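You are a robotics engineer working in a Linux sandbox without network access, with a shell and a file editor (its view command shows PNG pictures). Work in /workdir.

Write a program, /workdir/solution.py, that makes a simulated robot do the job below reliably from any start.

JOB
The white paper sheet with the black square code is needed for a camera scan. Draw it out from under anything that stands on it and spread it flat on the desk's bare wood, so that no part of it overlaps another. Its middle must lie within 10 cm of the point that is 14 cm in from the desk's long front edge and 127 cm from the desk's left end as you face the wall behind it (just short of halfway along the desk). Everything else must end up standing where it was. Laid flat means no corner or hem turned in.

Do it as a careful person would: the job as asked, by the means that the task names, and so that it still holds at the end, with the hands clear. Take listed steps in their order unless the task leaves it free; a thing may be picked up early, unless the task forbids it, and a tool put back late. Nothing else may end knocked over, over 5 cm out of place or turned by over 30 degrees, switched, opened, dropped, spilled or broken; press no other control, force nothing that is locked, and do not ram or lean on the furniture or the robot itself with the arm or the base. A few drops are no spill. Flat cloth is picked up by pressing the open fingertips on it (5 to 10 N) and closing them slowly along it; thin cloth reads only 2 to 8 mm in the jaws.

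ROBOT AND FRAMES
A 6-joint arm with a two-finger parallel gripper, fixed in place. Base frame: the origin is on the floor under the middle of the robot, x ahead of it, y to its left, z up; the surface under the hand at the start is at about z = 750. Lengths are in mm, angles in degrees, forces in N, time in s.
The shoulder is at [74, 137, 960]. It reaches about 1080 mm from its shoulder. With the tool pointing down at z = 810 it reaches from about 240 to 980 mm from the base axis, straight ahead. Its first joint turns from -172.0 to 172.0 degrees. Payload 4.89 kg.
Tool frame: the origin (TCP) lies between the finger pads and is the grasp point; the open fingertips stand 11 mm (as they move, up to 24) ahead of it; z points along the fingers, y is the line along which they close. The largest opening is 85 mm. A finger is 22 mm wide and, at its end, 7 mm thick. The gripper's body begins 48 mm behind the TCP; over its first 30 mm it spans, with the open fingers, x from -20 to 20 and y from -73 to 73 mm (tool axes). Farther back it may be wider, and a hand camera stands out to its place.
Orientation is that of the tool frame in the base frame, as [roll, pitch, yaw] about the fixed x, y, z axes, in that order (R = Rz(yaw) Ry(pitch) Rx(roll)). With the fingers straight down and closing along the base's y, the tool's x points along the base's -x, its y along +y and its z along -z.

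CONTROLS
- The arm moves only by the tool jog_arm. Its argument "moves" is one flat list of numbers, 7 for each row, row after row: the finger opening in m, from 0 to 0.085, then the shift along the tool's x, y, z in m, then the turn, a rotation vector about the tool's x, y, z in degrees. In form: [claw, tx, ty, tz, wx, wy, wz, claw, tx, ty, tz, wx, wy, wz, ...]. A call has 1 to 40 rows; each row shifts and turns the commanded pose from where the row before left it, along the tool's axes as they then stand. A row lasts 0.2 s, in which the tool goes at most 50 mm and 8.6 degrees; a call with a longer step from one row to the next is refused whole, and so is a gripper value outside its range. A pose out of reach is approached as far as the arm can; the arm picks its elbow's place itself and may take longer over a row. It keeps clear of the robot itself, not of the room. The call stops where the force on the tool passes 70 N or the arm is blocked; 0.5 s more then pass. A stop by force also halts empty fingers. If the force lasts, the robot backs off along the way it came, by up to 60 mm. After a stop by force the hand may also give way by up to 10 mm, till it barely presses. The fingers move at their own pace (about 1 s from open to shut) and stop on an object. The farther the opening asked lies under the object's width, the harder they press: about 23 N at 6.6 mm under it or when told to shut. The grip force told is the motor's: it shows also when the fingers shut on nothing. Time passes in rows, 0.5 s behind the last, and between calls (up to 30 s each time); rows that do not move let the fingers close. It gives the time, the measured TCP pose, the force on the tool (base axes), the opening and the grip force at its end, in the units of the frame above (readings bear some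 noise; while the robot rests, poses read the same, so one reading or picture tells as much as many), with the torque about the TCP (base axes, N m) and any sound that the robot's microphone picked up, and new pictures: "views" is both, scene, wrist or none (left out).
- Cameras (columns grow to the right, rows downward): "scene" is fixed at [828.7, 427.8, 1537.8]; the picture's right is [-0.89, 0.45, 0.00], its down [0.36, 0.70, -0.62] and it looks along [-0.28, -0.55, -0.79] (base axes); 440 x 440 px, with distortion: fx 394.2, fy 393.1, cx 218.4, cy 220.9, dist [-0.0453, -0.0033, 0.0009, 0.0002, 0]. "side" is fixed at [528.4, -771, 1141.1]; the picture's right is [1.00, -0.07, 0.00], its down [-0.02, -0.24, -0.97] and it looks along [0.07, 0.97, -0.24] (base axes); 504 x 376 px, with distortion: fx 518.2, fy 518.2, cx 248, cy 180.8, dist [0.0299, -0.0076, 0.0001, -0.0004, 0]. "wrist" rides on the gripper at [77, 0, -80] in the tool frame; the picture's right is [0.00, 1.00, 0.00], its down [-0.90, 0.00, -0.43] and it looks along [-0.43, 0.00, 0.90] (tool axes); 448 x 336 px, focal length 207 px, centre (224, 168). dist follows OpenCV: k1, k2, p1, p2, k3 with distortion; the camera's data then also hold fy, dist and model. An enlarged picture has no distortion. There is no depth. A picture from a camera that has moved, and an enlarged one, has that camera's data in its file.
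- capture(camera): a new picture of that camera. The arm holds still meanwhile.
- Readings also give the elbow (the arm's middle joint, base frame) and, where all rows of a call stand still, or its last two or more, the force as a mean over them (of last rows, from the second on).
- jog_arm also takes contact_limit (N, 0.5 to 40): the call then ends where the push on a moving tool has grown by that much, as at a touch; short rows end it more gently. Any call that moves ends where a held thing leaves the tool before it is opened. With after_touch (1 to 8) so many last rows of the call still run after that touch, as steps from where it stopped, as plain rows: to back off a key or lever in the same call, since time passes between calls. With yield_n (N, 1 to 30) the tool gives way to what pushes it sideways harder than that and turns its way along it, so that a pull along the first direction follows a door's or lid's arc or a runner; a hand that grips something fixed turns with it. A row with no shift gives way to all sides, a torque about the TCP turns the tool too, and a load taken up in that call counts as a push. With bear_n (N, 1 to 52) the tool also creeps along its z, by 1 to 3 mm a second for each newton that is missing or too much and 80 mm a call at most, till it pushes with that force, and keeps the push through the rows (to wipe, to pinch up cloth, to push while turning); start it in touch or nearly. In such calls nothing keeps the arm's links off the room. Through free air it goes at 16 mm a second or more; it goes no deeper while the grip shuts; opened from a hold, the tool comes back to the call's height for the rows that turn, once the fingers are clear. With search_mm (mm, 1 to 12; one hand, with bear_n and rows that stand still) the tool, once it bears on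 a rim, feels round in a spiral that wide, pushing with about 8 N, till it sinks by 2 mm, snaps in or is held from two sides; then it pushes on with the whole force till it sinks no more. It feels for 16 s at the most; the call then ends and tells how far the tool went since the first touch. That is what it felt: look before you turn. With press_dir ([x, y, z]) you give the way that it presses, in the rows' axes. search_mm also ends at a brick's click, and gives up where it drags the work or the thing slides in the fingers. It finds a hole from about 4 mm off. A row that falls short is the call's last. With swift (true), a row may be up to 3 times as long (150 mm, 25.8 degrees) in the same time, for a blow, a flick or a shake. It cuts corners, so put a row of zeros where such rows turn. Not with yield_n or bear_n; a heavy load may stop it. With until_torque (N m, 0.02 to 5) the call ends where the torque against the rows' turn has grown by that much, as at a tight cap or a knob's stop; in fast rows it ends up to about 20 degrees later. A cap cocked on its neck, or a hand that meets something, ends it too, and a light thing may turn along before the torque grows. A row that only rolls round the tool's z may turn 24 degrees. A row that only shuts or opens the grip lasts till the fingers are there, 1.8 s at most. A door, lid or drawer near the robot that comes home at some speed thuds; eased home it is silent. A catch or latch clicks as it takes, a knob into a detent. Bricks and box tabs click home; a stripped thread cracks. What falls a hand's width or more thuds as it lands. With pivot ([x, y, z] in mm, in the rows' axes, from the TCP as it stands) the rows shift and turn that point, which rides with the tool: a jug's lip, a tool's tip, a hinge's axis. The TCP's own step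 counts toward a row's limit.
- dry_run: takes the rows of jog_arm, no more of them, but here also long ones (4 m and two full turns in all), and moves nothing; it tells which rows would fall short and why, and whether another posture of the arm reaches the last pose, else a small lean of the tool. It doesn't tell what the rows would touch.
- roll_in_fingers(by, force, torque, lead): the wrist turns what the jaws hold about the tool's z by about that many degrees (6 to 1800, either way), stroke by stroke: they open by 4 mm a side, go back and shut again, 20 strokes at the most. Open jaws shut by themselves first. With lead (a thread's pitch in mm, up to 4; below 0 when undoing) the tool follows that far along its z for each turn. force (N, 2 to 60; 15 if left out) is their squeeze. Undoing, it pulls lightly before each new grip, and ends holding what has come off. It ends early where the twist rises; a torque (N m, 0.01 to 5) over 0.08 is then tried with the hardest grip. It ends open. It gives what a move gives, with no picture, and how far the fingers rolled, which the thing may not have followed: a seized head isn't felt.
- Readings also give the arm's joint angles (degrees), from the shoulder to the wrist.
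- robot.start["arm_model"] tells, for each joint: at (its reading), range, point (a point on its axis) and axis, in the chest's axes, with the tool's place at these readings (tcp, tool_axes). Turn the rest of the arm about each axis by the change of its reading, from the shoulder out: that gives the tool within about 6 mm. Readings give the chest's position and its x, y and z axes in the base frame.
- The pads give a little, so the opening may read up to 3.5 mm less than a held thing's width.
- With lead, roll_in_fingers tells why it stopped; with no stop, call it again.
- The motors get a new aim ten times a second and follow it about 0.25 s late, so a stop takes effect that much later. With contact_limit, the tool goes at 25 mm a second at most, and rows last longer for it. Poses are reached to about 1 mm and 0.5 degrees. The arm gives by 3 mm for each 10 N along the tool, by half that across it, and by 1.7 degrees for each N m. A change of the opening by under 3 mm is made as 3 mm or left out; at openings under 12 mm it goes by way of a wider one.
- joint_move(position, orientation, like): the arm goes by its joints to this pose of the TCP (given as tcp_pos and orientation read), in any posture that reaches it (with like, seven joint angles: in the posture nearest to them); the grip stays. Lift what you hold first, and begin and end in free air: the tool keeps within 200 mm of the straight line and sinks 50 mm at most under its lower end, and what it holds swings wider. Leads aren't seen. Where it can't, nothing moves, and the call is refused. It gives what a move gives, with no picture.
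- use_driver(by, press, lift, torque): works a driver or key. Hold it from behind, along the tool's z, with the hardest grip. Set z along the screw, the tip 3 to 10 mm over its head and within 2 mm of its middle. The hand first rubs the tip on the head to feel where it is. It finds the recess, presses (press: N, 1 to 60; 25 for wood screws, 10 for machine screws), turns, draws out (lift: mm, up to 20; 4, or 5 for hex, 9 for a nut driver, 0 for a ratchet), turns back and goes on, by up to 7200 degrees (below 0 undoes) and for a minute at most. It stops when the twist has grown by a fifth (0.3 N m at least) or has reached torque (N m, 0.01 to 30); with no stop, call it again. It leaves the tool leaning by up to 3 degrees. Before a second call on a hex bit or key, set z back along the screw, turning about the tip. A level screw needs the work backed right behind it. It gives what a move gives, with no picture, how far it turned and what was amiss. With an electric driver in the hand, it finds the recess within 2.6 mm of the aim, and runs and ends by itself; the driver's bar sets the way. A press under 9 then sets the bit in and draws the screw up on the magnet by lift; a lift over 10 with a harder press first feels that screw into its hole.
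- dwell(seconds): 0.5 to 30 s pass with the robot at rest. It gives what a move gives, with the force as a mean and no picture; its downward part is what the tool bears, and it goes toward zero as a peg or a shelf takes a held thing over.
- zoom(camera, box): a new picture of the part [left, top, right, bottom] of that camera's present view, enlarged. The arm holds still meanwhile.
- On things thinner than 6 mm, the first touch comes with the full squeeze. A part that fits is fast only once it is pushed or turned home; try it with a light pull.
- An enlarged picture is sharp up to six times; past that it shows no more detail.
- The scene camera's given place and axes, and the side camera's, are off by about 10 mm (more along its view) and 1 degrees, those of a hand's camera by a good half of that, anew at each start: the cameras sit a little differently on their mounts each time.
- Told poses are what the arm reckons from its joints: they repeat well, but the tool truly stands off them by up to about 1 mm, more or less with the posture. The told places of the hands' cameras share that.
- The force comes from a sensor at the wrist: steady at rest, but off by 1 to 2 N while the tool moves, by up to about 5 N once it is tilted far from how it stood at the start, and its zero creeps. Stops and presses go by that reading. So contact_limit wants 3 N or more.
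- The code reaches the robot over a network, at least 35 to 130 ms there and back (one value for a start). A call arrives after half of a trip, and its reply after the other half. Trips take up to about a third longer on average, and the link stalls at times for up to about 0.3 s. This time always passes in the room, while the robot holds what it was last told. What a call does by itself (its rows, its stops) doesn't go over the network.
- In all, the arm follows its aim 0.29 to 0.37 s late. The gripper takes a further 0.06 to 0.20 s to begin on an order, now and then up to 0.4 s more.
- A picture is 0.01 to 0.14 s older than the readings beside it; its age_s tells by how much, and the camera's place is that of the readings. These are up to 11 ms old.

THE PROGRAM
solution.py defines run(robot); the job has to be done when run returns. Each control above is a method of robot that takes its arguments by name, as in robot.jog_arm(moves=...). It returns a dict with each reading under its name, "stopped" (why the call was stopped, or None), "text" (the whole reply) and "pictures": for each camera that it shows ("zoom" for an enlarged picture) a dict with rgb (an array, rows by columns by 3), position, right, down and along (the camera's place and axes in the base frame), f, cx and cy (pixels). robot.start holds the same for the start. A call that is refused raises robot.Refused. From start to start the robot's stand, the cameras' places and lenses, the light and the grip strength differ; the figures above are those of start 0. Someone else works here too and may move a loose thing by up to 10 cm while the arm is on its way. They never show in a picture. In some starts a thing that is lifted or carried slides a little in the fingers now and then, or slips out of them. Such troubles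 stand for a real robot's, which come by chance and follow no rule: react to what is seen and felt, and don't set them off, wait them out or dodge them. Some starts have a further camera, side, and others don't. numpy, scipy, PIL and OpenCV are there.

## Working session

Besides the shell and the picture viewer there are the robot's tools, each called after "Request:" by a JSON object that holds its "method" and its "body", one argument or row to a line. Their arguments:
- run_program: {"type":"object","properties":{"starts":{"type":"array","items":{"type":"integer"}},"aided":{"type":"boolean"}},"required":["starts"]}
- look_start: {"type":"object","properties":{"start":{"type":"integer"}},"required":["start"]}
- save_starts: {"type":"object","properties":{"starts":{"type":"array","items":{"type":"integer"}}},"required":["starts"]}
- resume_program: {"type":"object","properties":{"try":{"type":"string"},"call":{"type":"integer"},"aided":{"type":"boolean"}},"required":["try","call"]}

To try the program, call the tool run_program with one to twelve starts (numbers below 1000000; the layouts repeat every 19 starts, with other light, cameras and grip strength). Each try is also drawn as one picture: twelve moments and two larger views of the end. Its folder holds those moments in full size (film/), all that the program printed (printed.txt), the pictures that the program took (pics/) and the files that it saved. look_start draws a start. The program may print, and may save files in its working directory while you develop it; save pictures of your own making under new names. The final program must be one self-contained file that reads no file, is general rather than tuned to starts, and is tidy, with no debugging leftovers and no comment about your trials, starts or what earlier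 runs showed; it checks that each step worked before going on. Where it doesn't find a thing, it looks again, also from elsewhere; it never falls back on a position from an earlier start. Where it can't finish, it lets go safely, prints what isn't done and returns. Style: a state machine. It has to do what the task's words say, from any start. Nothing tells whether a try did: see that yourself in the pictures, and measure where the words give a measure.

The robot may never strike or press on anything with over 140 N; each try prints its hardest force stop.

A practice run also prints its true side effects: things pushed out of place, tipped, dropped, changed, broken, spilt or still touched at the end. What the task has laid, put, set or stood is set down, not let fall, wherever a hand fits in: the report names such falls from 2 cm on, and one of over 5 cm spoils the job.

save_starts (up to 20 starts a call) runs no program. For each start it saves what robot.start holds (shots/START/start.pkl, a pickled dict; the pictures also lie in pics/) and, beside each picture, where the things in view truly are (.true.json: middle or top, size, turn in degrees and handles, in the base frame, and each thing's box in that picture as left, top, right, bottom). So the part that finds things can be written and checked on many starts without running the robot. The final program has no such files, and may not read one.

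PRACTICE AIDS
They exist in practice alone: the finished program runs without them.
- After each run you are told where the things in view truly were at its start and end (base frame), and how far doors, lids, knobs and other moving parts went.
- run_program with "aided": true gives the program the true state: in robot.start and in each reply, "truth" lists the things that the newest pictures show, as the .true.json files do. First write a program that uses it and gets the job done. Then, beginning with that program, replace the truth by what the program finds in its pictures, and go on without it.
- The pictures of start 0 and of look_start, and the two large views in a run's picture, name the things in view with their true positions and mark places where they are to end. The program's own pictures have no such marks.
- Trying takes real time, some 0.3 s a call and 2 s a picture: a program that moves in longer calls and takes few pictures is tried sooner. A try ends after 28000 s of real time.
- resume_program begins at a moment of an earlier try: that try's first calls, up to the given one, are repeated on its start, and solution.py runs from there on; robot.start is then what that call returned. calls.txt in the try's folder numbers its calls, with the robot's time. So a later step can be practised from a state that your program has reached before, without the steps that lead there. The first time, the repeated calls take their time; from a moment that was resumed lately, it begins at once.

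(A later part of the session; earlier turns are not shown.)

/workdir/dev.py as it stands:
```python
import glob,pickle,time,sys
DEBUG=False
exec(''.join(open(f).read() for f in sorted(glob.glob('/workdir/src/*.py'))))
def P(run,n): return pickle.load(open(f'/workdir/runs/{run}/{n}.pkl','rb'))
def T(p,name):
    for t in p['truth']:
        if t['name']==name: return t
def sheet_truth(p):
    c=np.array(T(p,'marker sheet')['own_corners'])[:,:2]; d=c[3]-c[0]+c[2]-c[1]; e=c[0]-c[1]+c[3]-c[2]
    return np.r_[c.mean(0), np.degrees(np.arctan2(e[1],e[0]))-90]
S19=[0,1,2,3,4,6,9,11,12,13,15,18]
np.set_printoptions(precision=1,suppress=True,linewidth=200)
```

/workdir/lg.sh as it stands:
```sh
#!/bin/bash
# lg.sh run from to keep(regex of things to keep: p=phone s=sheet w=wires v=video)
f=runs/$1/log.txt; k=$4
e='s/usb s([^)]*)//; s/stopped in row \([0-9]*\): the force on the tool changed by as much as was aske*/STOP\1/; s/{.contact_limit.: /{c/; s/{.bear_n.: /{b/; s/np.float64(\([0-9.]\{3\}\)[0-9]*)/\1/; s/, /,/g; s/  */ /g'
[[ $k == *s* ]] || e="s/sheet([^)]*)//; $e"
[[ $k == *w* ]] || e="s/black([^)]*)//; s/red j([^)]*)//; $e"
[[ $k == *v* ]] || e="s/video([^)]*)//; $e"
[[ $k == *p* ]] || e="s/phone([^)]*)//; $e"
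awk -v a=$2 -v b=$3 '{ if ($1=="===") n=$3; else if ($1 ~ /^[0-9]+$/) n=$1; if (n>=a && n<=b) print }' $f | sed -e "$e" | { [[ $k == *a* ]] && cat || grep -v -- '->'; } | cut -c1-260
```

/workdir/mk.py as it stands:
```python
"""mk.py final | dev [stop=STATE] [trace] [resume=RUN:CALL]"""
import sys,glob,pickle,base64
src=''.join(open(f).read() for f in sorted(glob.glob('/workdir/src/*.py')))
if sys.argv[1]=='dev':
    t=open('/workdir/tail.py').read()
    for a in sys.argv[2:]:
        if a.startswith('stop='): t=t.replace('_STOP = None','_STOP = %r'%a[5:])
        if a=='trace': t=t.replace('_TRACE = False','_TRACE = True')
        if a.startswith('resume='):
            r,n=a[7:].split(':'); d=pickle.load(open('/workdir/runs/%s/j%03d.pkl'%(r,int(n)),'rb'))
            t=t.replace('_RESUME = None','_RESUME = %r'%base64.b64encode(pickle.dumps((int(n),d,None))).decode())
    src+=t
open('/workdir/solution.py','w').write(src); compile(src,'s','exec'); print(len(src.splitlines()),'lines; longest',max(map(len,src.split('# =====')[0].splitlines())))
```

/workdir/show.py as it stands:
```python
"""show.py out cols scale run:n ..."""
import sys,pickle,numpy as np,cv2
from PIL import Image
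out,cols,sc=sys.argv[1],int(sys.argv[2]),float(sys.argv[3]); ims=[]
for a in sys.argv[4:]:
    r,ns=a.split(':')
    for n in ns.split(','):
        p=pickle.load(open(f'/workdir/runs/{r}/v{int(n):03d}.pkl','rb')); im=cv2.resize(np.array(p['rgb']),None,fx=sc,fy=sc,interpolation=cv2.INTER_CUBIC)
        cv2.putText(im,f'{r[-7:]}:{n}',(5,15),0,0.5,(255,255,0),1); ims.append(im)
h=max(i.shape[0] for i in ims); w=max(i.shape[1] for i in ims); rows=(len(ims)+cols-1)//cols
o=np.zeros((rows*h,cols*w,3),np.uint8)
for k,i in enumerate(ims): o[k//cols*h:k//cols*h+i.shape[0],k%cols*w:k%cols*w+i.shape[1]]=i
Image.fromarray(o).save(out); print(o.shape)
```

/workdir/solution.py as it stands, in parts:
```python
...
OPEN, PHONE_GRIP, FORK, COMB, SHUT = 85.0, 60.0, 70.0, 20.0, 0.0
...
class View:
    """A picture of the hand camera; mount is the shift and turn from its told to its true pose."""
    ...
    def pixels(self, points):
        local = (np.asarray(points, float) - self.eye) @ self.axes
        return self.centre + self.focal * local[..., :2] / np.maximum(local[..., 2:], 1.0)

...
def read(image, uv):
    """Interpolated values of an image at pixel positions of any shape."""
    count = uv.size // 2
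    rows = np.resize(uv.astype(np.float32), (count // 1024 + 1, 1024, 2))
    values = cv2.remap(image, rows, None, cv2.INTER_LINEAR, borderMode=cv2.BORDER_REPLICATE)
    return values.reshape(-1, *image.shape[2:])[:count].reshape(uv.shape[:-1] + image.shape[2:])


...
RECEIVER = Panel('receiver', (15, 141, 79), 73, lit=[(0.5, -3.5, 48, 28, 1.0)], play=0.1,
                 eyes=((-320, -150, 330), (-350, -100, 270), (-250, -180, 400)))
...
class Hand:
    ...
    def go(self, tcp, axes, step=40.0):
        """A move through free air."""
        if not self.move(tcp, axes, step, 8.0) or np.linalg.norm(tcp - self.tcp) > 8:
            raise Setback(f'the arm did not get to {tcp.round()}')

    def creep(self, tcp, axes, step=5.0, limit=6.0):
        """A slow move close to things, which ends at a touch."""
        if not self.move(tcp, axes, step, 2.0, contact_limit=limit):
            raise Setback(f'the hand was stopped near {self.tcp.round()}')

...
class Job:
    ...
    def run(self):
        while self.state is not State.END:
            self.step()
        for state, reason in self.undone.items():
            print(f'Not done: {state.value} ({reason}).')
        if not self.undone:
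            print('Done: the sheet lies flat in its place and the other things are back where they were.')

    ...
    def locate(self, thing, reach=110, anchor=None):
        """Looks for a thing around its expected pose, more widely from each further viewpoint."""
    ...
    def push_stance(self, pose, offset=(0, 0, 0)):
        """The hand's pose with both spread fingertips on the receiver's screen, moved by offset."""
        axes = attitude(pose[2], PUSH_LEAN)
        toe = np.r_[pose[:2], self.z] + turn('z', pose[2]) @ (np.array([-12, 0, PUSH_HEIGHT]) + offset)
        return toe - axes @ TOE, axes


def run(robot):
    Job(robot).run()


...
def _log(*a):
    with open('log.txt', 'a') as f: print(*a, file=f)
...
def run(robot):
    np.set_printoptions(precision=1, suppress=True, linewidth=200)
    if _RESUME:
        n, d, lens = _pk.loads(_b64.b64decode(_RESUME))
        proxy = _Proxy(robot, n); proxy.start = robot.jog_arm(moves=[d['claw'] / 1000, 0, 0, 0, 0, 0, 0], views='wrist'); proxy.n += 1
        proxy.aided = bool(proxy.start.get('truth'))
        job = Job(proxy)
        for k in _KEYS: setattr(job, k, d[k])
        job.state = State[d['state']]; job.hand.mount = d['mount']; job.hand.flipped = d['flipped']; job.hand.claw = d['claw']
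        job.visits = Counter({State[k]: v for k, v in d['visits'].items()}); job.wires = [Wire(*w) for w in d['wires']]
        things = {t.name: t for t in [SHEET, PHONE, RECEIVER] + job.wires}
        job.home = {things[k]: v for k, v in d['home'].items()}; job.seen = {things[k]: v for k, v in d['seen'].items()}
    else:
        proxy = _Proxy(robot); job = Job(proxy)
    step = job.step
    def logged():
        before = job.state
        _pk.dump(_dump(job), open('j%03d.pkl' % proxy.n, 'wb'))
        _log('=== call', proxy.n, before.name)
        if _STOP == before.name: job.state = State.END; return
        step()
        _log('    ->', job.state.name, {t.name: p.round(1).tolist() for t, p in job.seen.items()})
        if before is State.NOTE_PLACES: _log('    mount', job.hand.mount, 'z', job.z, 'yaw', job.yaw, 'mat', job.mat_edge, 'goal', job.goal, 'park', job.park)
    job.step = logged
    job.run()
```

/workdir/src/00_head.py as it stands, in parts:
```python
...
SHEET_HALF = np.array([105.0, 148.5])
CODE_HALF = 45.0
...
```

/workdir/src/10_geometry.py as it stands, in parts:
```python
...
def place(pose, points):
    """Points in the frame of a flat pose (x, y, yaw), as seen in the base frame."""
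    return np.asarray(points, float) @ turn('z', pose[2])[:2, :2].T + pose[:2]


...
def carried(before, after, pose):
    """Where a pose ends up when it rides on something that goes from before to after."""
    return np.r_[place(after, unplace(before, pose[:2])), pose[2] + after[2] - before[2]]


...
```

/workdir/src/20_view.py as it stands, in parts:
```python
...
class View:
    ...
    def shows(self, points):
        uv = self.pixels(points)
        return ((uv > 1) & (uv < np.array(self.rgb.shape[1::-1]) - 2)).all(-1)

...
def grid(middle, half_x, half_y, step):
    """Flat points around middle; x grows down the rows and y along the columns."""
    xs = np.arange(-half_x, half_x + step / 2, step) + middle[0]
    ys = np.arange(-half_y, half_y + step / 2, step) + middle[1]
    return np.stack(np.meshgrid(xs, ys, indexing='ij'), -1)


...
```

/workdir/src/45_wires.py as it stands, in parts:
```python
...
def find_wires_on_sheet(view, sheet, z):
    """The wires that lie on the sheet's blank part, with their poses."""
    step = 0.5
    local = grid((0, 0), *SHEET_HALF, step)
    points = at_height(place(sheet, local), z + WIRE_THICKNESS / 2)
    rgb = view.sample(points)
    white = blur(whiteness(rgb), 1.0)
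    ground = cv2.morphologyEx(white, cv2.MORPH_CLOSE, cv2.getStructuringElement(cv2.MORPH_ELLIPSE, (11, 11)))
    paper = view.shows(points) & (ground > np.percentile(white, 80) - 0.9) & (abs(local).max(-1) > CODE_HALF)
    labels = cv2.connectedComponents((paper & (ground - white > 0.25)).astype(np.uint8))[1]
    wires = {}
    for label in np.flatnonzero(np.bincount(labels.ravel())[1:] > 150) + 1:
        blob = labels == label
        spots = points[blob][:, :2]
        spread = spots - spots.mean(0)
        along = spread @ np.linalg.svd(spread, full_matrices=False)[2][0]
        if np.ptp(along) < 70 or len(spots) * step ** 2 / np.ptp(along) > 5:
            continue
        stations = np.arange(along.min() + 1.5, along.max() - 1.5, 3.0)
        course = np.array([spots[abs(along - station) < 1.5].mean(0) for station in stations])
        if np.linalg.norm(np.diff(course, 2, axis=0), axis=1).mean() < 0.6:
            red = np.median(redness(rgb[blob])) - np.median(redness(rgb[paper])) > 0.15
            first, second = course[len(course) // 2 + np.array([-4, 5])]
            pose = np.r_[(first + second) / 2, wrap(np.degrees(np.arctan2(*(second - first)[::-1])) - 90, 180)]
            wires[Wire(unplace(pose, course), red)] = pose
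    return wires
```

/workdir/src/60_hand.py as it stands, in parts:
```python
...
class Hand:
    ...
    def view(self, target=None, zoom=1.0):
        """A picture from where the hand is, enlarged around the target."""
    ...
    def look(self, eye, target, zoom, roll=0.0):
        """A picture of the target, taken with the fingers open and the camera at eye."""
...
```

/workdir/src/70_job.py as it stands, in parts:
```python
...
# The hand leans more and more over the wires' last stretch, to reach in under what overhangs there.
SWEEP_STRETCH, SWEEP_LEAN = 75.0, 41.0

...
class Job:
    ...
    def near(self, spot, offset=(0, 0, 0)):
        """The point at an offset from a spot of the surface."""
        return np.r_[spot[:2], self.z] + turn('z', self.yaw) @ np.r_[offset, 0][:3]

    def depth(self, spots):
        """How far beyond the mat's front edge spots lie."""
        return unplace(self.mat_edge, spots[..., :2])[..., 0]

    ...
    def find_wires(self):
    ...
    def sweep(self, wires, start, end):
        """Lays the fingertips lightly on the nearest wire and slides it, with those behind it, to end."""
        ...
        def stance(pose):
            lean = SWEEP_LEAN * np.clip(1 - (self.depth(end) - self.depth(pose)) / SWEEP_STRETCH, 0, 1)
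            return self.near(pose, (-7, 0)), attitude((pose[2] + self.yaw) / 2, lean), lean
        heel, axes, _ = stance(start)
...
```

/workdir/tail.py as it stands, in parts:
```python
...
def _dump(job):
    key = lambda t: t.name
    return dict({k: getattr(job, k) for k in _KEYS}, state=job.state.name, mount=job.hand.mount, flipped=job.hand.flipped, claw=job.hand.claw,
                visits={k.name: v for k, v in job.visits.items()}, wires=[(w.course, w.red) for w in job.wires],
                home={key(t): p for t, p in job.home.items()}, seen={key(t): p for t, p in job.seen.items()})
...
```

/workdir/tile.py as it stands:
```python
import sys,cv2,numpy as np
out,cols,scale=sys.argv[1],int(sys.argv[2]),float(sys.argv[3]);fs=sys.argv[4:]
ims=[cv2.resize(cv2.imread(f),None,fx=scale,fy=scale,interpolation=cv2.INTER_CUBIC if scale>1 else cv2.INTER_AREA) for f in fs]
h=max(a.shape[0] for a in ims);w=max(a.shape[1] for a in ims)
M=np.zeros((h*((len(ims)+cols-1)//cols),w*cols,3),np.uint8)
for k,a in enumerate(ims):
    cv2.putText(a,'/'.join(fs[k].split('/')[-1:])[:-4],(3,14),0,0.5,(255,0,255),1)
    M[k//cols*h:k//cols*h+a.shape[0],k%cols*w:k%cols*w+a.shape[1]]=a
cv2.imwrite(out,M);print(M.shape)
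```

View /workdir/pics/a.png

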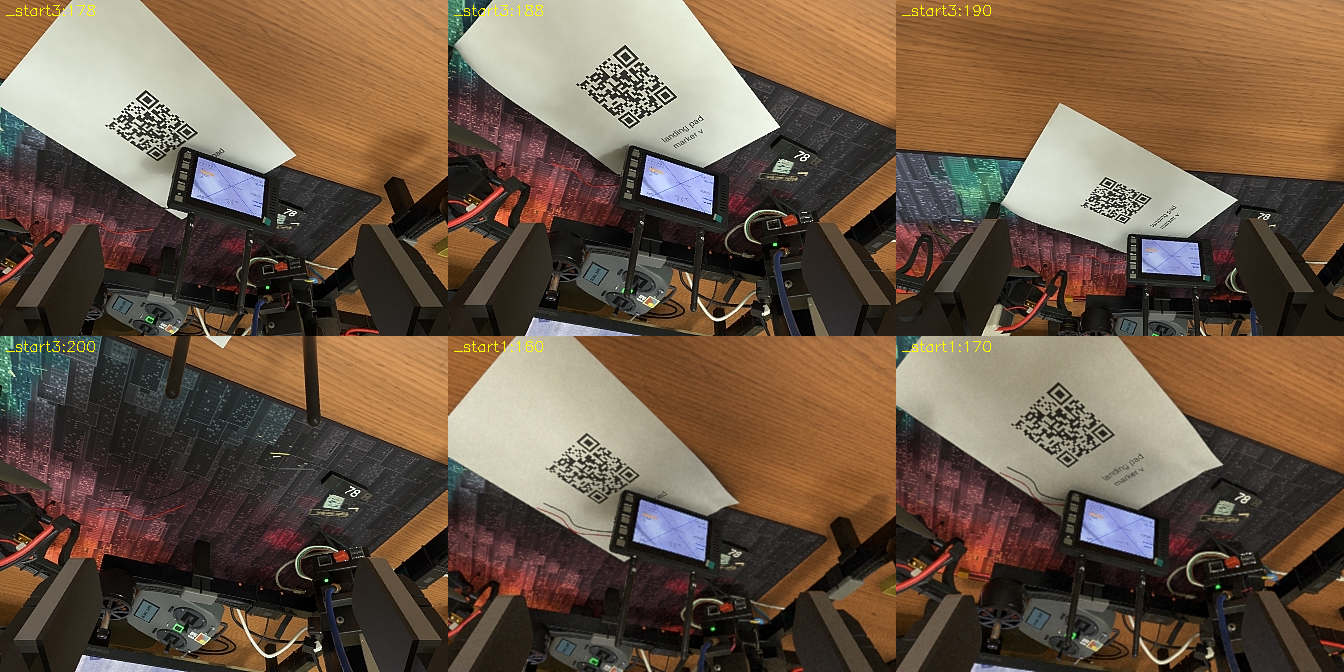

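```bash
cd /workdir && cat > ex.py <<'E'
"""ex.py resume=RUN:CALL file : builds solution.py = program + dev wrapper whose job.run is replaced by experiment(job) from file"""
import sys,subprocess
subprocess.run(['python','mk.py','dev']+[a for a in sys.argv[1:] if not a.endswith('.py')],check=True)
s=open('solution.py').read().replace("    job.run()\n","    experiment(job)\n")
s+='''
def snap(job, cam='wrist', box=None):
    r = job.hand.robot
    return r.capture(camera=cam) if box is None else r.zoom(camera=cam, box=box)
def scene_box(job, p, half=37):
    pic = job.hand.robot._r.capture(camera='scene')['pictures']['scene'] if not hasattr(job,'_sc') else job._sc
    if not hasattr(job,'_sc'): job.hand.robot.n += 1
    job._sc = pic
    u, v = View(pic, np.zeros(6)).pixels(np.array(p, float))
    return [int(u-half), int(v-half), int(u+half), int(v+half)]
'''+open([a for a in sys.argv[1:] if a.endswith('.py')][0]).read()
open('solution.py','w').write(s); compile(s,'s','exec')
E
cat > e1.py <<'E'
def experiment(job):
    hand = job.hand
    pose, home = job.locate(RECEIVER), job.home[RECEIVER]
    snap(job, 'scene', scene_box(job, [850, 180, 760]))
    hand.claw = FORK
    hand.go(*job.push_stance(pose, (-120, -70, 120)))
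    hand.go(*job.push_stance(pose, (-55, 0, 30)), step=30)
    hand.creep(*job.push_stance(pose, (-20, 0, 0)))
    hand.creep(*job.push_stance(pose), step=3.0, limit=10.0)
    mid = pose + (home - pose) * [0.3, 0.6, 0.6]
    for halt in list(np.linspace(pose, mid, 3)[1:]) + list(np.linspace(mid, home, 9)[1:]):
        hand.creep(*job.push_stance(halt), step=3.0, limit=10.0)
        r = snap(job, 'scene', scene_box(job, [halt[0] + 35, 180, 760]))
        _log('   ', [t for t in r['truth'] if t['name'] in ('video receiver',)])
E
python ex.py trace resume=023_start3:176 e1.py
```

```text
1108 lines; longest 113
```

Request:
{"method": "resume_program", "body": {
  "try": "023_start3",
  "call": 176,
  "aided": true
}}

```text
start 3: the program ran to its end; ended at 459 s after 29 calls; force stops 0; side effects: phone was pushed out of place; receiver is still touched; picture: runs/024_start3/film.png
truly, at the start (base frame, mm): marker sheet middle [917.0, 63.0, 753.0], its own corners [[877.0, 240.0, 753.0], [763.0, -34.0, 753.0], [957.0, -115.0, 753.0], [1071.0, 159.0, 754.0]], 100% lying open; desk front strip top [600.0, -320.0, 750.0], turned -90.0 degrees; aisle side propeller middle [851.0, -90.0, 870.0], turned -90.0 degrees; aisle side small motor middle [857.0, -106.0, 857.0], turned to 0.0 degrees (shut 0.0, open 360.0)
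truly, at the end (base frame, mm): marker sheet middle [818.0, 71.0, 753.0], its own corners [[783.0, 250.0, 753.0], [662.0, -21.0, 750.0], [853.0, -107.0, 753.0], [975.0, 163.0, 753.0]], 100% lying open; desk front strip top [600.0, -320.0, 750.0], turned -90.0 degrees; video receiver middle [938.0, 172.0, 793.0], turned -89.0 degrees; receiver record button middle [924.0, 110.0, 770.0], slid to -0.0 (shut 0.0, open 1.0); receiver stand middle [977.0, 173.0, 770.0], turned to 55.5 degrees (shut 0.0, open 58.0); black jumper wire middle [939.0, 83.0, 754.0]; inner whip aerial middle [959.0, 131.0, 875.0], turned to -0.2 degrees (shut 0.0, open 75.0); outer whip aerial middle [958.0, 208.0, 877.0], turned to -0.2 degrees (shut 0.0, open 75.0); red jumper wire middle [1004.0, 77.0, 755.0]; usb stick middle [843.0, 294.0, 758.0], turned -4.0 degrees; inner heavy motor middle [1036.0, 64.0, 864.0], turned to -6.7 degrees (shut 0.0, open 360.0); desk mat middle [983.0, -28.0, 751.0], turned -88.0 degrees; inner small motor middle [1071.0, 18.0, 857.0], turned to -0.0 degrees (shut 0.0, open 360.0); white data lead middle [992.0, 412.0, 754.0]; heavy drone middle [1020.0, 425.0, 952.0], turned -90.0 degrees; radio transmitter middle [1169.0, 192.0, 794.0], turned -90.0 degrees
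truly, parts that move: aisle side small motor turns from 0 (shut) to 360 (open) degrees: 0 at the start, 0 to 0 on the way, 0 at the end; battery strap turns from 0 (shut) to 150 (open) degrees: -0 at the start, -0 to -0 on the way, -0 at the end; phone stand turns from 0 (shut) to 44 (open) degrees: 44 at the start, 43.8 to 44 on the way, 44 at the end; inner whip aerial turns from 0 (shut) to 75 (open) degrees: -0 at the start, -0.2 to -0 on the way, -0.2 at the end; outer small motor turns from 0 (shut) to 360 (open) degrees: -0 at the start, -0 to -0 on the way, 0 at the end; outer whip aerial turns from 0 (shut) to 75 (open) degrees: -0 at the start, -0.2 to -0 on the way, -0.2 at the end; inner heavy motor turns from 0 (shut) to 360 (open) degrees: -0 at the start, -6.7 to -0 on the way, -6.7 at the end; receiver stand turns from 0 (shut) to 58 (open) degrees: 58 at the start, 55.5 to 58 on the way, 55.5 at the end
```

```bash
cd /workdir && ./lg.sh 024_start3 176 999 sv | grep -v "^ *\[" | grep -v zoom; ls runs/024_start3/*.pkl | xargs -n1 basename | tr '\n' ' '; python show.py pics/a.png 3 1 024_start3:181,187,189,191,193,195,197,199,205
```

```text
178 431.9 jog [577.2,72.5,1036.7] [179.8,21.6,-155.1] F [0.0,0.7,0.5] op 84.8 0.0 
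182 434.3 jog [654.8,111.4,899.1] [179.9,41.8,179.1] F [0.1,0.6,1.4] op 70.0 0.1 
183 436.1 jog [720.7,180.1,808.5] [179.9,41.9,179.1] F [0.3,0.6,1.4] op 70.0 0.1 
184 438.8 jog [756.5,179.0,778.2] [179.8,41.9,179.1] F [0.2,0.2,1.2] op 70.0 0.1 {c6.0} sheet(784,72,-24.1 top754 open1.0) video(808,181,793 y-1 t73) 
185 441.0 jog [775.7,179.7,778.6] [-179.3,42.2,179.7] F [-0.8,0.2,1.2] op 70.0 0.6 {c10.0} sheet(784,72,-24.1 top754 open1.0) video(808,181,793 y-1 t73) 
186 443.2 jog [795.2,176.0,779.2] [179.9,41.9,179.1] F [-1.1,0.8,1.0] op 70.0 0.4 {c10.0} sheet(783,72,-24.1 top754 open1.0) video(828,178,793 y-1 t73) 
188 445.4 jog [815.3,173.2,778.0] [179.9,41.8,-179.8] F [-1.0,0.3,1.2] op 70.0 0.4 {c10.0} sheet(784,72,-24.1 top754 open1.0) video(848,175,793 y0 t73) 
190 447.1 jog [827.1,172.8,778.4] [-180.0,42.1,-179.4] F [-1.0,0.1,0.8] op 70.0 0.2 {c10.0} sheet(794,72,-23.8 top754 open1.0) video(860,175,793 y1 t73) 
192 448.8 jog [837.5,171.8,778.4] [-180.0,42.1,-179.4] F [-1.4,0.8,0.9] op 70.0 0.1 {c10.0} sheet(797,72,-23.9 top754 open1.0) video(870,174,793 y1 t73) 
194 450.4 jog [849.3,171.8,779.3] [-179.9,42.1,-179.9] F [-1.4,0.5,0.4] op 70.0 0.1 {c10.0} sheet(805,72,-24.4 top754 open1.0) video(882,174,793 y0 t73) 
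196 452.1 jog [860.2,171.0,778.3] [-180.0,42.1,-179.5] F [-0.7,0.2,1.2] op 70.0 0.4 {c10.0} sheet(805,72,-24.5 top754 open1.0) video(893,173,793 y1 t73) 
198 453.8 jog [872.3,171.0,778.7] [-180.0,42.1,-179.0] F [-1.1,0.9,0.6] op 70.0 0.2 {c10.0} sheet(814,71,-24.1 top754 open1.0) video(905,174,793 y1 t73) 
200 455.4 jog [883.4,169.8,778.3] [179.8,41.6,-179.1] F [-1.6,0.7,1.0] op 70.0 0.2 {c10.0} sheet(816,71,-24.3 top754 open1.0) video(916,173,793 y1 t74) 
202 457.1 jog [894.8,169.6,779.3] [180.0,42.2,-179.5] F [-0.6,0.3,1.1] op 70.0 0.3 {c10.0} sheet(818,72,-24.1 top754 open1.0) video(927,172,793 y1 t75) 
204 458.8 jog [906.0,168.9,778.5] [-180.0,42.2,-179.0] F [-0.9,0.8,0.8] op 70.0 0.2 {c10.0} sheet(818,71,-24.2 top754 open1.0) video(938,172,793 y1 t75) 
v179.pkl v181.pkl v187.pkl v189.pkl v191.pkl v193.pkl v195.pkl v197.pkl v199.pkl v201.pkl v203.pkl v205.pkl (1320, 1320, 3)
```

View /workdir/pics/a.png

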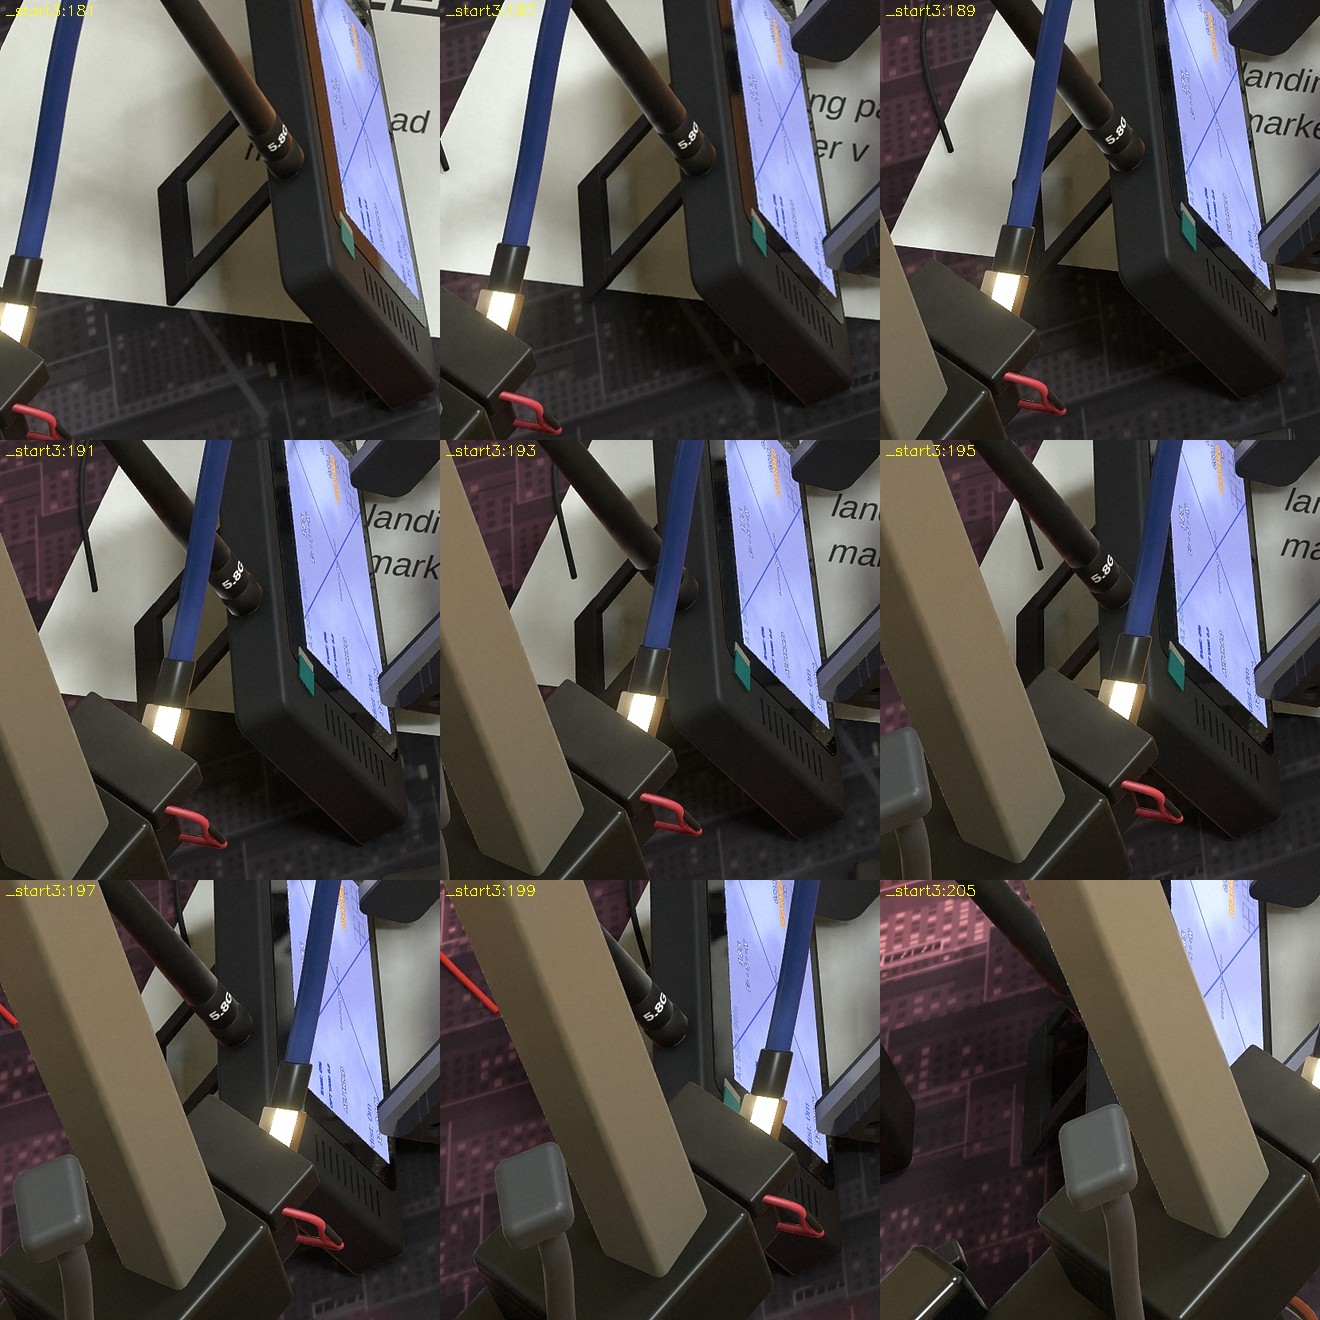

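```bash
cd /workdir && python - <<'E'
import re
s=open('src/45_wires.py').read()
s=s.replace("    local = grid((0, 0), *SHEET_HALF, step)\n","    local = grid((0, 0), *(SHEET_HALF + 12), step)\n")
s=s.replace("""    paper = view.shows(points) & (ground > np.percentile(white, 80) - 0.9) & (abs(local).max(-1) > CODE_HALF)
""","""    blank = (abs(local).max(-1) > CODE_HALF) & (abs(local) < SHEET_HALF + 2).all(-1)
    paper = view.shows(points) & blank & (ground > np.percentile(white, 80) - 0.9)
""")
open('src/45_wires.py','w').write(s)
E
cat > t20.py <<'E'
from dev import *
for r,ns in (('023_start1',(89,91,93,95)),('023_start3',(89,99,101))):
    d=P(r,'j089')
    for n in ns:
        v=View(P(r,'v%03d'%n),d['mount'])
        f=find_wires_on_sheet(v,d['seen']['sheet'],d['z'])
        print(r,n,[(w.name,len(w.course),p) for w,p in f.items()])
for w,p in f.items(): print(w.name, place(carried(d['seen']['sheet'],d['home']['sheet'],p),w.course)[::3].round(0).tolist())
print(d['z'],d['mat_edge'],d['yaw'])
E
python t20.py
```

```text
023_start1 89 [('dark wire', 37, array([883. , -21.2, -22.2])), ('red wire', 39, array([895.5, -23.4, -22.6]))]
023_start1 91 [('dark wire', 37, array([883.6, -20.9, -20.9])), ('red wire', 39, array([895.9, -23.6, -22.7]))]
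023_start1 93 [('dark wire', 37, array([883.8, -20.5, -20.5])), ('red wire', 39, array([896.1, -23.3, -22.7]))]
023_start1 95 [('dark wire', 37, array([883.6, -20.9, -21.3])), ('red wire', 39, array([895.8, -23.6, -22.8]))]
023_start3 89 [('dark wire', 37, array([881.6,  78. , -20. ])), ('red wire', 39, array([892.7,  75.9, -22.1]))]
023_start3 99 [('dark wire', 37, array([881.8,  78. , -20. ])), ('red wire', 39, array([892.9,  75.9, -22.5]))]
023_start3 101 [('dark wire', 37, array([882. ,  77.7, -20. ])), ('red wire', 39, array([893.2,  75.7, -21.8]))]
dark wire [[1007.0, 128.0], [1011.0, 119.0], [1014.0, 109.0], [1018.0, 99.0], [1020.0, 90.0], [1021.0, 80.0], [1021.0, 71.0], [1018.0, 63.0], [1009.0, 55.0], [1002.0, 47.0], [999.0, 38.0], [998.0, 30.0], [996.0, 21.0]]
red wire [[1017.0, 129.0], [1019.0, 120.0], [1023.0, 110.0], [1026.0, 101.0], [1029.0, 91.0], [1032.0, 82.0], [1033.0, 73.0], [1030.0, 64.0], [1023.0, 56.0], [1015.0, 48.0], [1011.0, 40.0], [1009.0, 31.0], [1008.0, 22.0]]
752.8883918707126 [779.8  14.3   2. ] 0.07012010912745836
```

```bash
cd /workdir && python - <<'E'
s=open('src/70_job.py').read()
s=s.replace("SWEEP_STRETCH, SWEEP_LEAN = 75.0, 41.0","SWEEP_STRETCH, SWEEP_LEANS = 75.0, (6.0, 41.0)")
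s=s.replace("""            lean = SWEEP_LEAN * np.clip(1 - (self.depth(end) - self.depth(pose)) / SWEEP_STRETCH, 0, 1)
""","""            lean = np.interp(self.depth(pose) - self.depth(end), (-SWEEP_STRETCH, 0), SWEEP_LEANS)
""")
open('src/70_job.py','w').write(s)
E
cat > e1.py <<'E'
def experiment(job):
    hand = job.hand
    job.find_wires()
    end = min((job.home[w] for w in job.wires), key=job.depth)
    start = min((job.seen[w] for w in job.wires), key=job.depth)
    _log('start', start, 'end', end)
    def looks():
        for eye, zoom in (((-220, -10, 320), 2.6), ((-190, -5, 280), 2.4), ((-250, -15, 260), 2.6)):
            hand.look(job.near(end, eye), job.near(end, (-65, 0)), zoom)
    looks()
    job.sweep(job.wires, start, end)
    looks()
    _pk.dump(_dump(job), open('j%03d.pkl' % hand.robot.n, 'wb'))
E
python ex.py trace resume=023_start3:87 e1.py
```

```text
1109 lines; longest 113
```

Request:
{"method": "resume_program", "body": {
  "try": "023_start3",
  "call": 87,
  "aided": true
}}

```text
start 3: the program ran to its end; ended at 205 s after 30 calls; force stops 0; side effects: phone was pushed out of place; picture: runs/025_start3/film.png
truly, at the start (base frame, mm): marker sheet middle [917.0, 63.0, 753.0], its own corners [[877.0, 240.0, 753.0], [763.0, -34.0, 753.0], [957.0, -115.0, 753.0], [1071.0, 159.0, 754.0]], 100% lying open; desk front strip top [600.0, -320.0, 750.0], turned -90.0 degrees; aisle side propeller middle [851.0, -90.0, 870.0], turned -90.0 degrees; aisle side small motor middle [857.0, -106.0, 857.0], turned to 0.0 degrees (shut 0.0, open 360.0)
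truly, at the end (base frame, mm): marker sheet middle [785.0, 72.0, 752.0], its own corners [[749.0, 250.0, 753.0], [629.0, -22.0, 750.0], [821.0, -106.0, 753.0], [941.0, 165.0, 753.0]], 100% lying open; desk front strip top [600.0, -320.0, 750.0], turned -90.0 degrees; inner whip aerial middle [831.0, 139.0, 875.0], turned to -0.1 degrees (shut 0.0, open 75.0); receiver power button middle [809.0, 119.0, 825.0], slid to -0.0 (shut 0.0, open 1.0); receiver search button middle [805.0, 119.0, 811.0], slid to -0.0 (shut 0.0, open 1.0); receiver band button middle [801.0, 119.0, 798.0], slid to -0.0 (shut 0.0, open 1.0); outer whip aerial middle [833.0, 216.0, 877.0], turned to -0.1 degrees (shut 0.0, open 75.0); propeller nut middle [1034.0, 64.0, 911.0], turned -90.0 degrees; receiver channel button middle [796.0, 119.0, 784.0], slid to -0.0 (shut 0.0, open 1.0); lock nut middle [856.0, -106.0, 877.0], turned -90.0 degrees; aisle side propeller middle [850.0, -90.0, 870.0], turned -90.0 degrees; aisle side small motor middle [856.0, -106.0, 857.0], turned to 0.0 degrees (shut 0.0, open 360.0); receiver record button middle [792.0, 119.0, 771.0], slid to -0.0 (shut 0.0, open 1.0); inner heavy motor middle [1034.0, 64.0, 864.0], turned to 0.0 degrees (shut 0.0, open 360.0); video receiver middle [809.0, 181.0, 793.0], turned -91.0 degrees; receiver stand middle [849.0, 180.0, 770.0], turned to 58.0 degrees (shut 0.0, open 58.0)
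truly, parts that move: aisle side small motor turns from 0 (shut) to 360 (open) degrees: 0 at the start, 0 to 0 on the way, 0 at the end; battery strap turns from 0 (shut) to 150 (open) degrees: -0 at the start, -0 to -0 on the way, -0 at the end; phone stand turns from 0 (shut) to 44 (open) degrees: 44 at the start, 43.8 to 44 on the way, 44 at the end; inner whip aerial turns from 0 (shut) to 75 (open) degrees: -0 at the start, -0.1 to -0 on the way, -0.1 at the end; outer small motor turns from 0 (shut) to 360 (open) degrees: -0 at the start, -0 to -0 on the way, 0 at the end; outer whip aerial turns from 0 (shut) to 75 (open) degrees: -0 at the start, -0.1 to -0 on the way, -0.1 at the end; inner heavy motor turns from 0 (shut) to 360 (open) degrees: -0 at the start, -0 to -0 on the way, 0 at the end; receiver stand turns from 0 (shut) to 58 (open) degrees: 58 at the start, 58 to 58 on the way, 58 at the end
```

```bash
cd /workdir && python ex.py trace resume=023_start1:87 e1.py
```

```text
1109 lines; longest 113
```

Request:
{"method": "resume_program", "body": {
  "try": "023_start1",
  "call": 87,
  "aided": true
}}

```text
start 1: the program ran to its end; ended at 197 s after 30 calls; force stops 0; side effects: phone was pushed out of place; picture: runs/026_start1/film.png
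truly, at the start (base frame, mm): marker sheet middle [917.0, -37.0, 753.0], its own corners [[877.0, 140.0, 753.0], [763.0, -134.0, 753.0], [957.0, -215.0, 753.0], [1071.0, 60.0, 754.0]], 100% lying open; desk front strip top [600.0, -420.0, 750.0], turned -90.0 degrees
truly, at the end (base frame, mm): marker sheet middle [788.0, -28.0, 752.0], its own corners [[752.0, 149.0, 762.0], [633.0, -122.0, 750.0], [825.0, -206.0, 753.0], [944.0, 66.0, 753.0]], 100% lying open; desk front strip top [600.0, -420.0, 750.0], turned -90.0 degrees; inner whip aerial middle [834.0, 42.0, 875.0], turned to -0.4 degrees (shut 0.0, open 75.0); receiver power button middle [812.0, 22.0, 825.0], slid to -0.0 (shut 0.0, open 1.0); receiver search button middle [808.0, 22.0, 811.0], slid to -0.0 (shut 0.0, open 1.0); receiver band button middle [804.0, 21.0, 798.0], slid to -0.0 (shut 0.0, open 1.0); outer whip aerial middle [834.0, 119.0, 877.0], turned to -0.1 degrees (shut 0.0, open 75.0); receiver channel button middle [800.0, 21.0, 784.0], slid to -0.0 (shut 0.0, open 1.0); propeller nut middle [1034.0, -36.0, 911.0], turned -90.0 degrees; lock nut middle [856.0, -206.0, 877.0], turned -90.0 degrees; aisle side propeller middle [850.0, -190.0, 870.0], turned -90.0 degrees; aisle side small motor middle [856.0, -206.0, 857.0], turned to -0.0 degrees (shut 0.0, open 360.0); receiver record button middle [796.0, 21.0, 771.0], slid to -0.0 (shut 0.0, open 1.0); inner heavy motor middle [1034.0, -36.0, 864.0], turned to 0.0 degrees (shut 0.0, open 360.0); video receiver middle [811.0, 83.0, 793.0], turned -89.0 degrees; receiver stand middle [851.0, 84.0, 770.0], turned to 58.0 degrees (shut 0.0, open 58.0)
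truly, parts that move: aisle side small motor turns from 0 (shut) to 360 (open) degrees: 0 at the start, 0 to 0 on the way, -0 at the end; battery strap turns from 0 (shut) to 150 (open) degrees: -0 at the start, -0 to -0 on the way, -0 at the end; receiver power button slides from 0 (shut) to 1 (open) mm: -0 at the start, -0 to -0 on the way, -0 at the end; outer small motor turns from 0 (shut) to 360 (open) degrees: -0 at the start, -0 to -0 on the way, -0 at the end; phone stand turns from 0 (shut) to 44 (open) degrees: 44 at the start, 43.8 to 44 on the way, 43.9 at the end; inner whip aerial turns from 0 (shut) to 75 (open) degrees: -0 at the start, -0.4 to -0 on the way, -0.4 at the end; receiver channel button slides from 0 (shut) to 1 (open) mm: -0 at the start, -0 to -0 on the way, -0 at the end; outer whip aerial turns from 0 (shut) to 75 (open) degrees: -0 at the start, -0.1 to -0 on the way, -0.1 at the end
```

```bash
cd /workdir && for r in 025_start3 026_start1; do ./lg.sh $r 0 999 sw | grep -E "\{|start" ; done; ls runs/025_start3/*.pkl | xargs -n1 basename | tr '\n' ' '
```

```text
start [881.6 78. -19.5] end [1016.1 70.9 -17.9]
 98 174.4 jog [901.4,70.5,796.9] [179.7,0.0,170.1] F [-0.1,-0.1,0.5] op 20.1 0.0 {c6.0} sheet(783,72,-24.1 top754 open1.0) red j(886,80,754) black(876,82,754) 
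 99 176.2 jog [882.5,77.0,788.0] [-180.0,6.1,170.1] F [0.5,-0.2,0.6] op 20.1 0.0 {c6.0} sheet(783,72,-24.1 top754 open1.0) red j(886,80,754) black(876,82,754) 
100 178.3 jog [882.9,76.7,779.2] [-180.0,6.0,170.1] F [0.2,-0.1,1.8] op 20.1 0.1 {c3.5} STOP8 sheet(783,72,-24.1 top754 open1.0) red j(886,80,754) black(876,82,754) 
101 179.7 jog [882.9,76.7,779.0] [-179.9,6.1,170.1] F [0.1,-0.2,3.0] op 20.1 0.1 {b3.0} sheet(783,72,-24.1 top754 open1.0) red j(886,80,754) black(876,82,755) 
102 182.1 jog [901.9,76.0,779.1] [-179.8,6.2,170.6] F [-3.6,0.1,4.0] op 20.1 0.3 {b3.3} sheet(784,72,-23.8 top754 open1.0) red j(896,80,754) black(893,81,755) 
103 184.4 jog [922.0,76.0,779.2] [179.9,5.9,170.5] F [-2.8,-0.1,3.7] op 20.1 0.0 {b3.3} sheet(785,72,-23.8 top754 open1.0) red j(912,79,754) black(910,81,755) 
104 186.8 jog [939.9,75.3,779.4] [179.9,5.9,170.5] F [-2.4,1.1,4.0] op 20.1 0.4 {b3.3} sheet(785,72,-23.8 top754 open1.0) red j(928,78,754) black(926,80,756) 
105 189.0 jog [956.4,75.8,780.7] [179.9,14.0,170.9] F [-0.3,-0.2,1.4] op 20.1 0.2 {b3.7} sheet(785,72,-23.8 top754 open1.0) black(944,79,756) red j(947,78,754) 
106 191.2 jog [971.1,74.8,780.4] [179.9,23.3,170.9] F [-5.0,1.0,6.2] op 20.1 0.0 {b4.1} sheet(785,72,-23.8 top754 open1.0) red j(960,76,756) black(957,79,756) 
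107 193.3 jog [986.6,76.5,780.5] [-179.8,32.2,171.0] F [-2.1,0.0,3.0] op 20.1 0.3 {b4.6} sheet(785,72,-23.8 top754 open1.0) red j(978,76,756) black(957,79,756) 
108 195.5 jog [1001.5,76.0,779.4] [-179.7,40.7,171.4] F [-3.3,-0.3,4.4] op 20.1 0.3 {b5.0} sheet(785,72,-23.8 top754 open1.0) red j(996,75,756) black(957,79,756) 
start [882.7 -20.9 -21.5] end [1014.2 -26.7 -19.4]
 98 168.6 jog [899.4,-25.5,798.3] [179.6,0.0,169.4] F [0.7,-0.1,-0.3] op 20.5 0.2 {c6.0} sheet(785,-28,-24.5 top762 open1.0) red j(889,-20,754) black(878,-18,754) 
 99 170.1 jog [883.8,-23.5,788.7] [-180.0,5.7,169.1] F [0.5,0.2,0.2] op 20.5 0.0 {c6.0} sheet(785,-28,-24.5 top762 open1.0) red j(889,-20,754) black(878,-18,754) 
100 172.2 jog [884.1,-23.7,779.4] [-179.9,5.7,169.1] F [0.2,0.3,1.4] op 20.5 0.0 {c3.5} STOP8 sheet(785,-28,-24.5 top762 open1.0) red j(889,-20,754) black(878,-18,755) 
101 173.5 jog [884.1,-23.7,779.1] [-179.9,5.7,169.1] F [0.0,0.3,4.0] op 20.5 0.2 {b3.0} sheet(785,-28,-24.5 top762 open1.0) red j(889,-20,754) black(878,-18,755) 
102 175.8 jog [902.0,-21.4,779.4] [-179.9,6.1,169.5] F [-2.0,-0.5,3.5] op 20.5 0.4 {b3.3} sheet(787,-29,-23.9 top762 open1.0) red j(898,-19,754) black(894,-16,755) 
103 178.1 jog [922.0,-23.0,779.2] [-179.9,6.0,169.4] F [-1.6,1.0,4.1] op 20.5 0.1 {b3.3} sheet(788,-28,-23.8 top762 open1.0) red j(915,-20,754) black(912,-17,755) 
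104 180.3 jog [940.4,-23.2,779.7] [180.0,5.9,169.5] F [-0.5,0.6,1.9] op 20.5 0.0 {b3.3} sheet(788,-28,-23.7 top762 open1.0) black(927,-17,756) red j(928,-21,754) 
105 182.2 jog [954.6,-22.9,780.8] [179.7,14.8,169.9] F [-0.9,-0.4,2.7] op 20.5 0.3 {b3.7} sheet(788,-28,-23.7 top762 open1.0) black(943,-17,756) red j(945,-21,754) 
106 184.3 jog [969.8,-22.0,781.0] [-179.9,23.5,170.3] F [-0.4,0.0,1.8] op 20.5 0.0 {b4.1} sheet(788,-28,-23.7 top762 open1.0) red j(958,-21,754) black(953,-18,756) 
107 186.4 jog [984.9,-21.7,780.4] [-180.0,32.4,170.0] F [-1.1,0.7,3.7] op 20.5 0.0 {b4.6} sheet(788,-28,-23.7 top762 open1.0) red j(974,-23,755) black(953,-18,756) 
108 188.5 jog [1000.4,-21.6,779.4] [179.9,41.1,170.6] F [-1.8,0.1,3.4] op 20.5 0.0 {b5.0} sheet(788,-28,-23.7 top762 open1.0) red j(993,-23,755) black(953,-18,756) 
j117.pkl v090.pkl v092.pkl v094.pkl v096.pkl v113.pkl v115.pkl v117.pkl 
```

```bash
cd /workdir && python show.py pics/a.png 3 1 025_start3:92,94,96,113,115,117 026_start1:113,115,117; sed -n '/^def run/,$p' runs/016_start0/solution.py; grep -v "^go" runs/016_start0/printed.txt | cut -c1-220 | head -24
```

```text
(1008, 1344, 3)
def run(robot):
    a = Arm(robot); a.claw=20
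    e = a.p + a.R @ [11,0,24]
    for i,(dx,dy,yaw,lean) in enumerate([(12,3,-3,8),(30,8,2,18),(48,13,6,27),(64,17,9,34)]):
        p,R = edgepose(e+[dx,dy,0], yaw, lean)
        r = a.jog(a.rows(p,R,step=2.5,turn=1.5), bear_n=2, views='wrist'); a.log(); tr2(r); sv('p%d'%i, r)
    a.go(a.p+[0,0,6]); a.shot('p4')
    a.go([940,75,800], att(-3,5), step=20); a.shot('p5')
    a.go([915,75,960], att(0,0), step=20); a.go([880,60,1000], att(0,5), claw=85); pic=a.shot('p6')
    r = robot.zoom(camera='wrist', box=box_at(pic, np.array([990, 75, 753.]), 3)); tr2(r); sv('p7', r, 'zoom')
 91.5 [954.6, 76.3, 778.8] [179.9, 7.9, 177.1] F [0.0, -0.4, 1.2] M [-0.04, 0.14, -0.01] op 20.0 0.1
      [('marke', [779.0, 62.0, 752.0], None), ('black', [940.0, 59.0, 754.0], None), ('red j', [940.0, 53.0, 754.0], None), ('video', [832.0, 161.0, 793.0], -105.0, 73), ('aisle', [856.0, -106.0, 857.0], None)]
 93.9 [969.0, 81.3, 779.1] [-179.8, 18.0, -177.9] F [0.5, -0.1, 3.0] M [-0.1, 0.25, -0.03] op 20.0 0.2
      [('marke', [779.0, 62.0, 752.0], None), ('black', [957.0, 65.0, 754.0], None), ('red j', [957.0, 57.0, 754.0], None), ('video', [832.0, 161.0, 793.0], -105.0, 73)]
 96.1 [982.8, 86.0, 779.4] [-179.9, 27.0, -174.0] F [1.4, 0.6, 1.9] M [-0.17, 0.32, -0.06] op 20.0 0.2
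      [('marke', [779.0, 62.0, 752.0], None), ('black', [974.0, 69.0, 754.0], None), ('red j', [973.0, 61.0, 754.0], None), ('video', [832.0, 161.0, 793.0], -105.0, 73)]
 98.1 [995.5, 90.8, 778.9] [179.9, 34.1, -171.1] F [1.6, 0.5, 3.4] M [-0.21, 0.5, -0.07] op 20.0 0.1
      [('marke', [779.0, 62.0, 752.0], None), ('black', [990.0, 75.0, 754.0], None), ('red j', [988.0, 64.0, 754.0], None), ('video', [832.0, 161.0, 793.0], -105.0, 73)]
      [('marke', [779.0, 62.0, 752.0], None), ('aisle', [856.0, -106.0, 857.0], None), ('video', [832.0, 161.0, 793.0], -105.0, 73)]
```

View /workdir/pics/a.png

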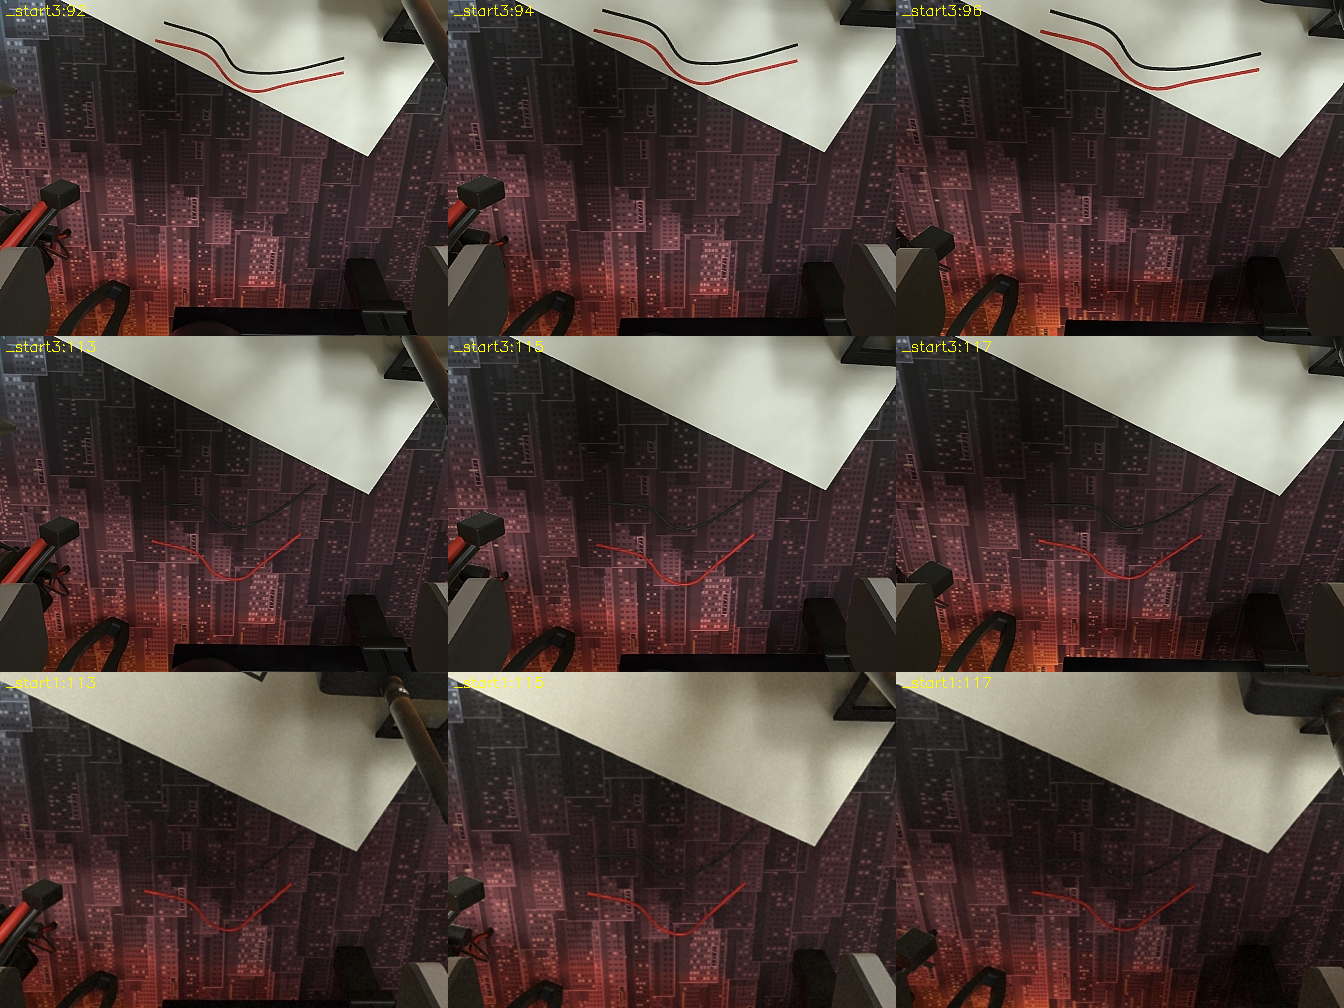

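```bash
cd /workdir && ls runs/026_start1/film; python - <<'E'
from PIL import Image
import glob
fs=sorted(glob.glob('/workdir/runs/026_start1/film/*.png')); print([Image.open(f).size for f in fs])
E
D=runs/026_start1/film; python tile.py pics/a.png 2 1 $(ls $D/*.png | sed -n '7,10p')
```

```text
00_0s.png
01_14s.png
02_33s.png
03_45s.png
04_61s.png
05_81s.png
06_95s.png
07_118s.png
08_134s.png
09_151s.png
10_178s.png
11_197s.png
[(640, 400), (640, 400), (640, 400), (640, 400), (640, 400), (640, 400), (640, 400), (640, 400), (640, 400), (640, 400), (640, 400), (640, 400)]
(800, 1280, 3)
```

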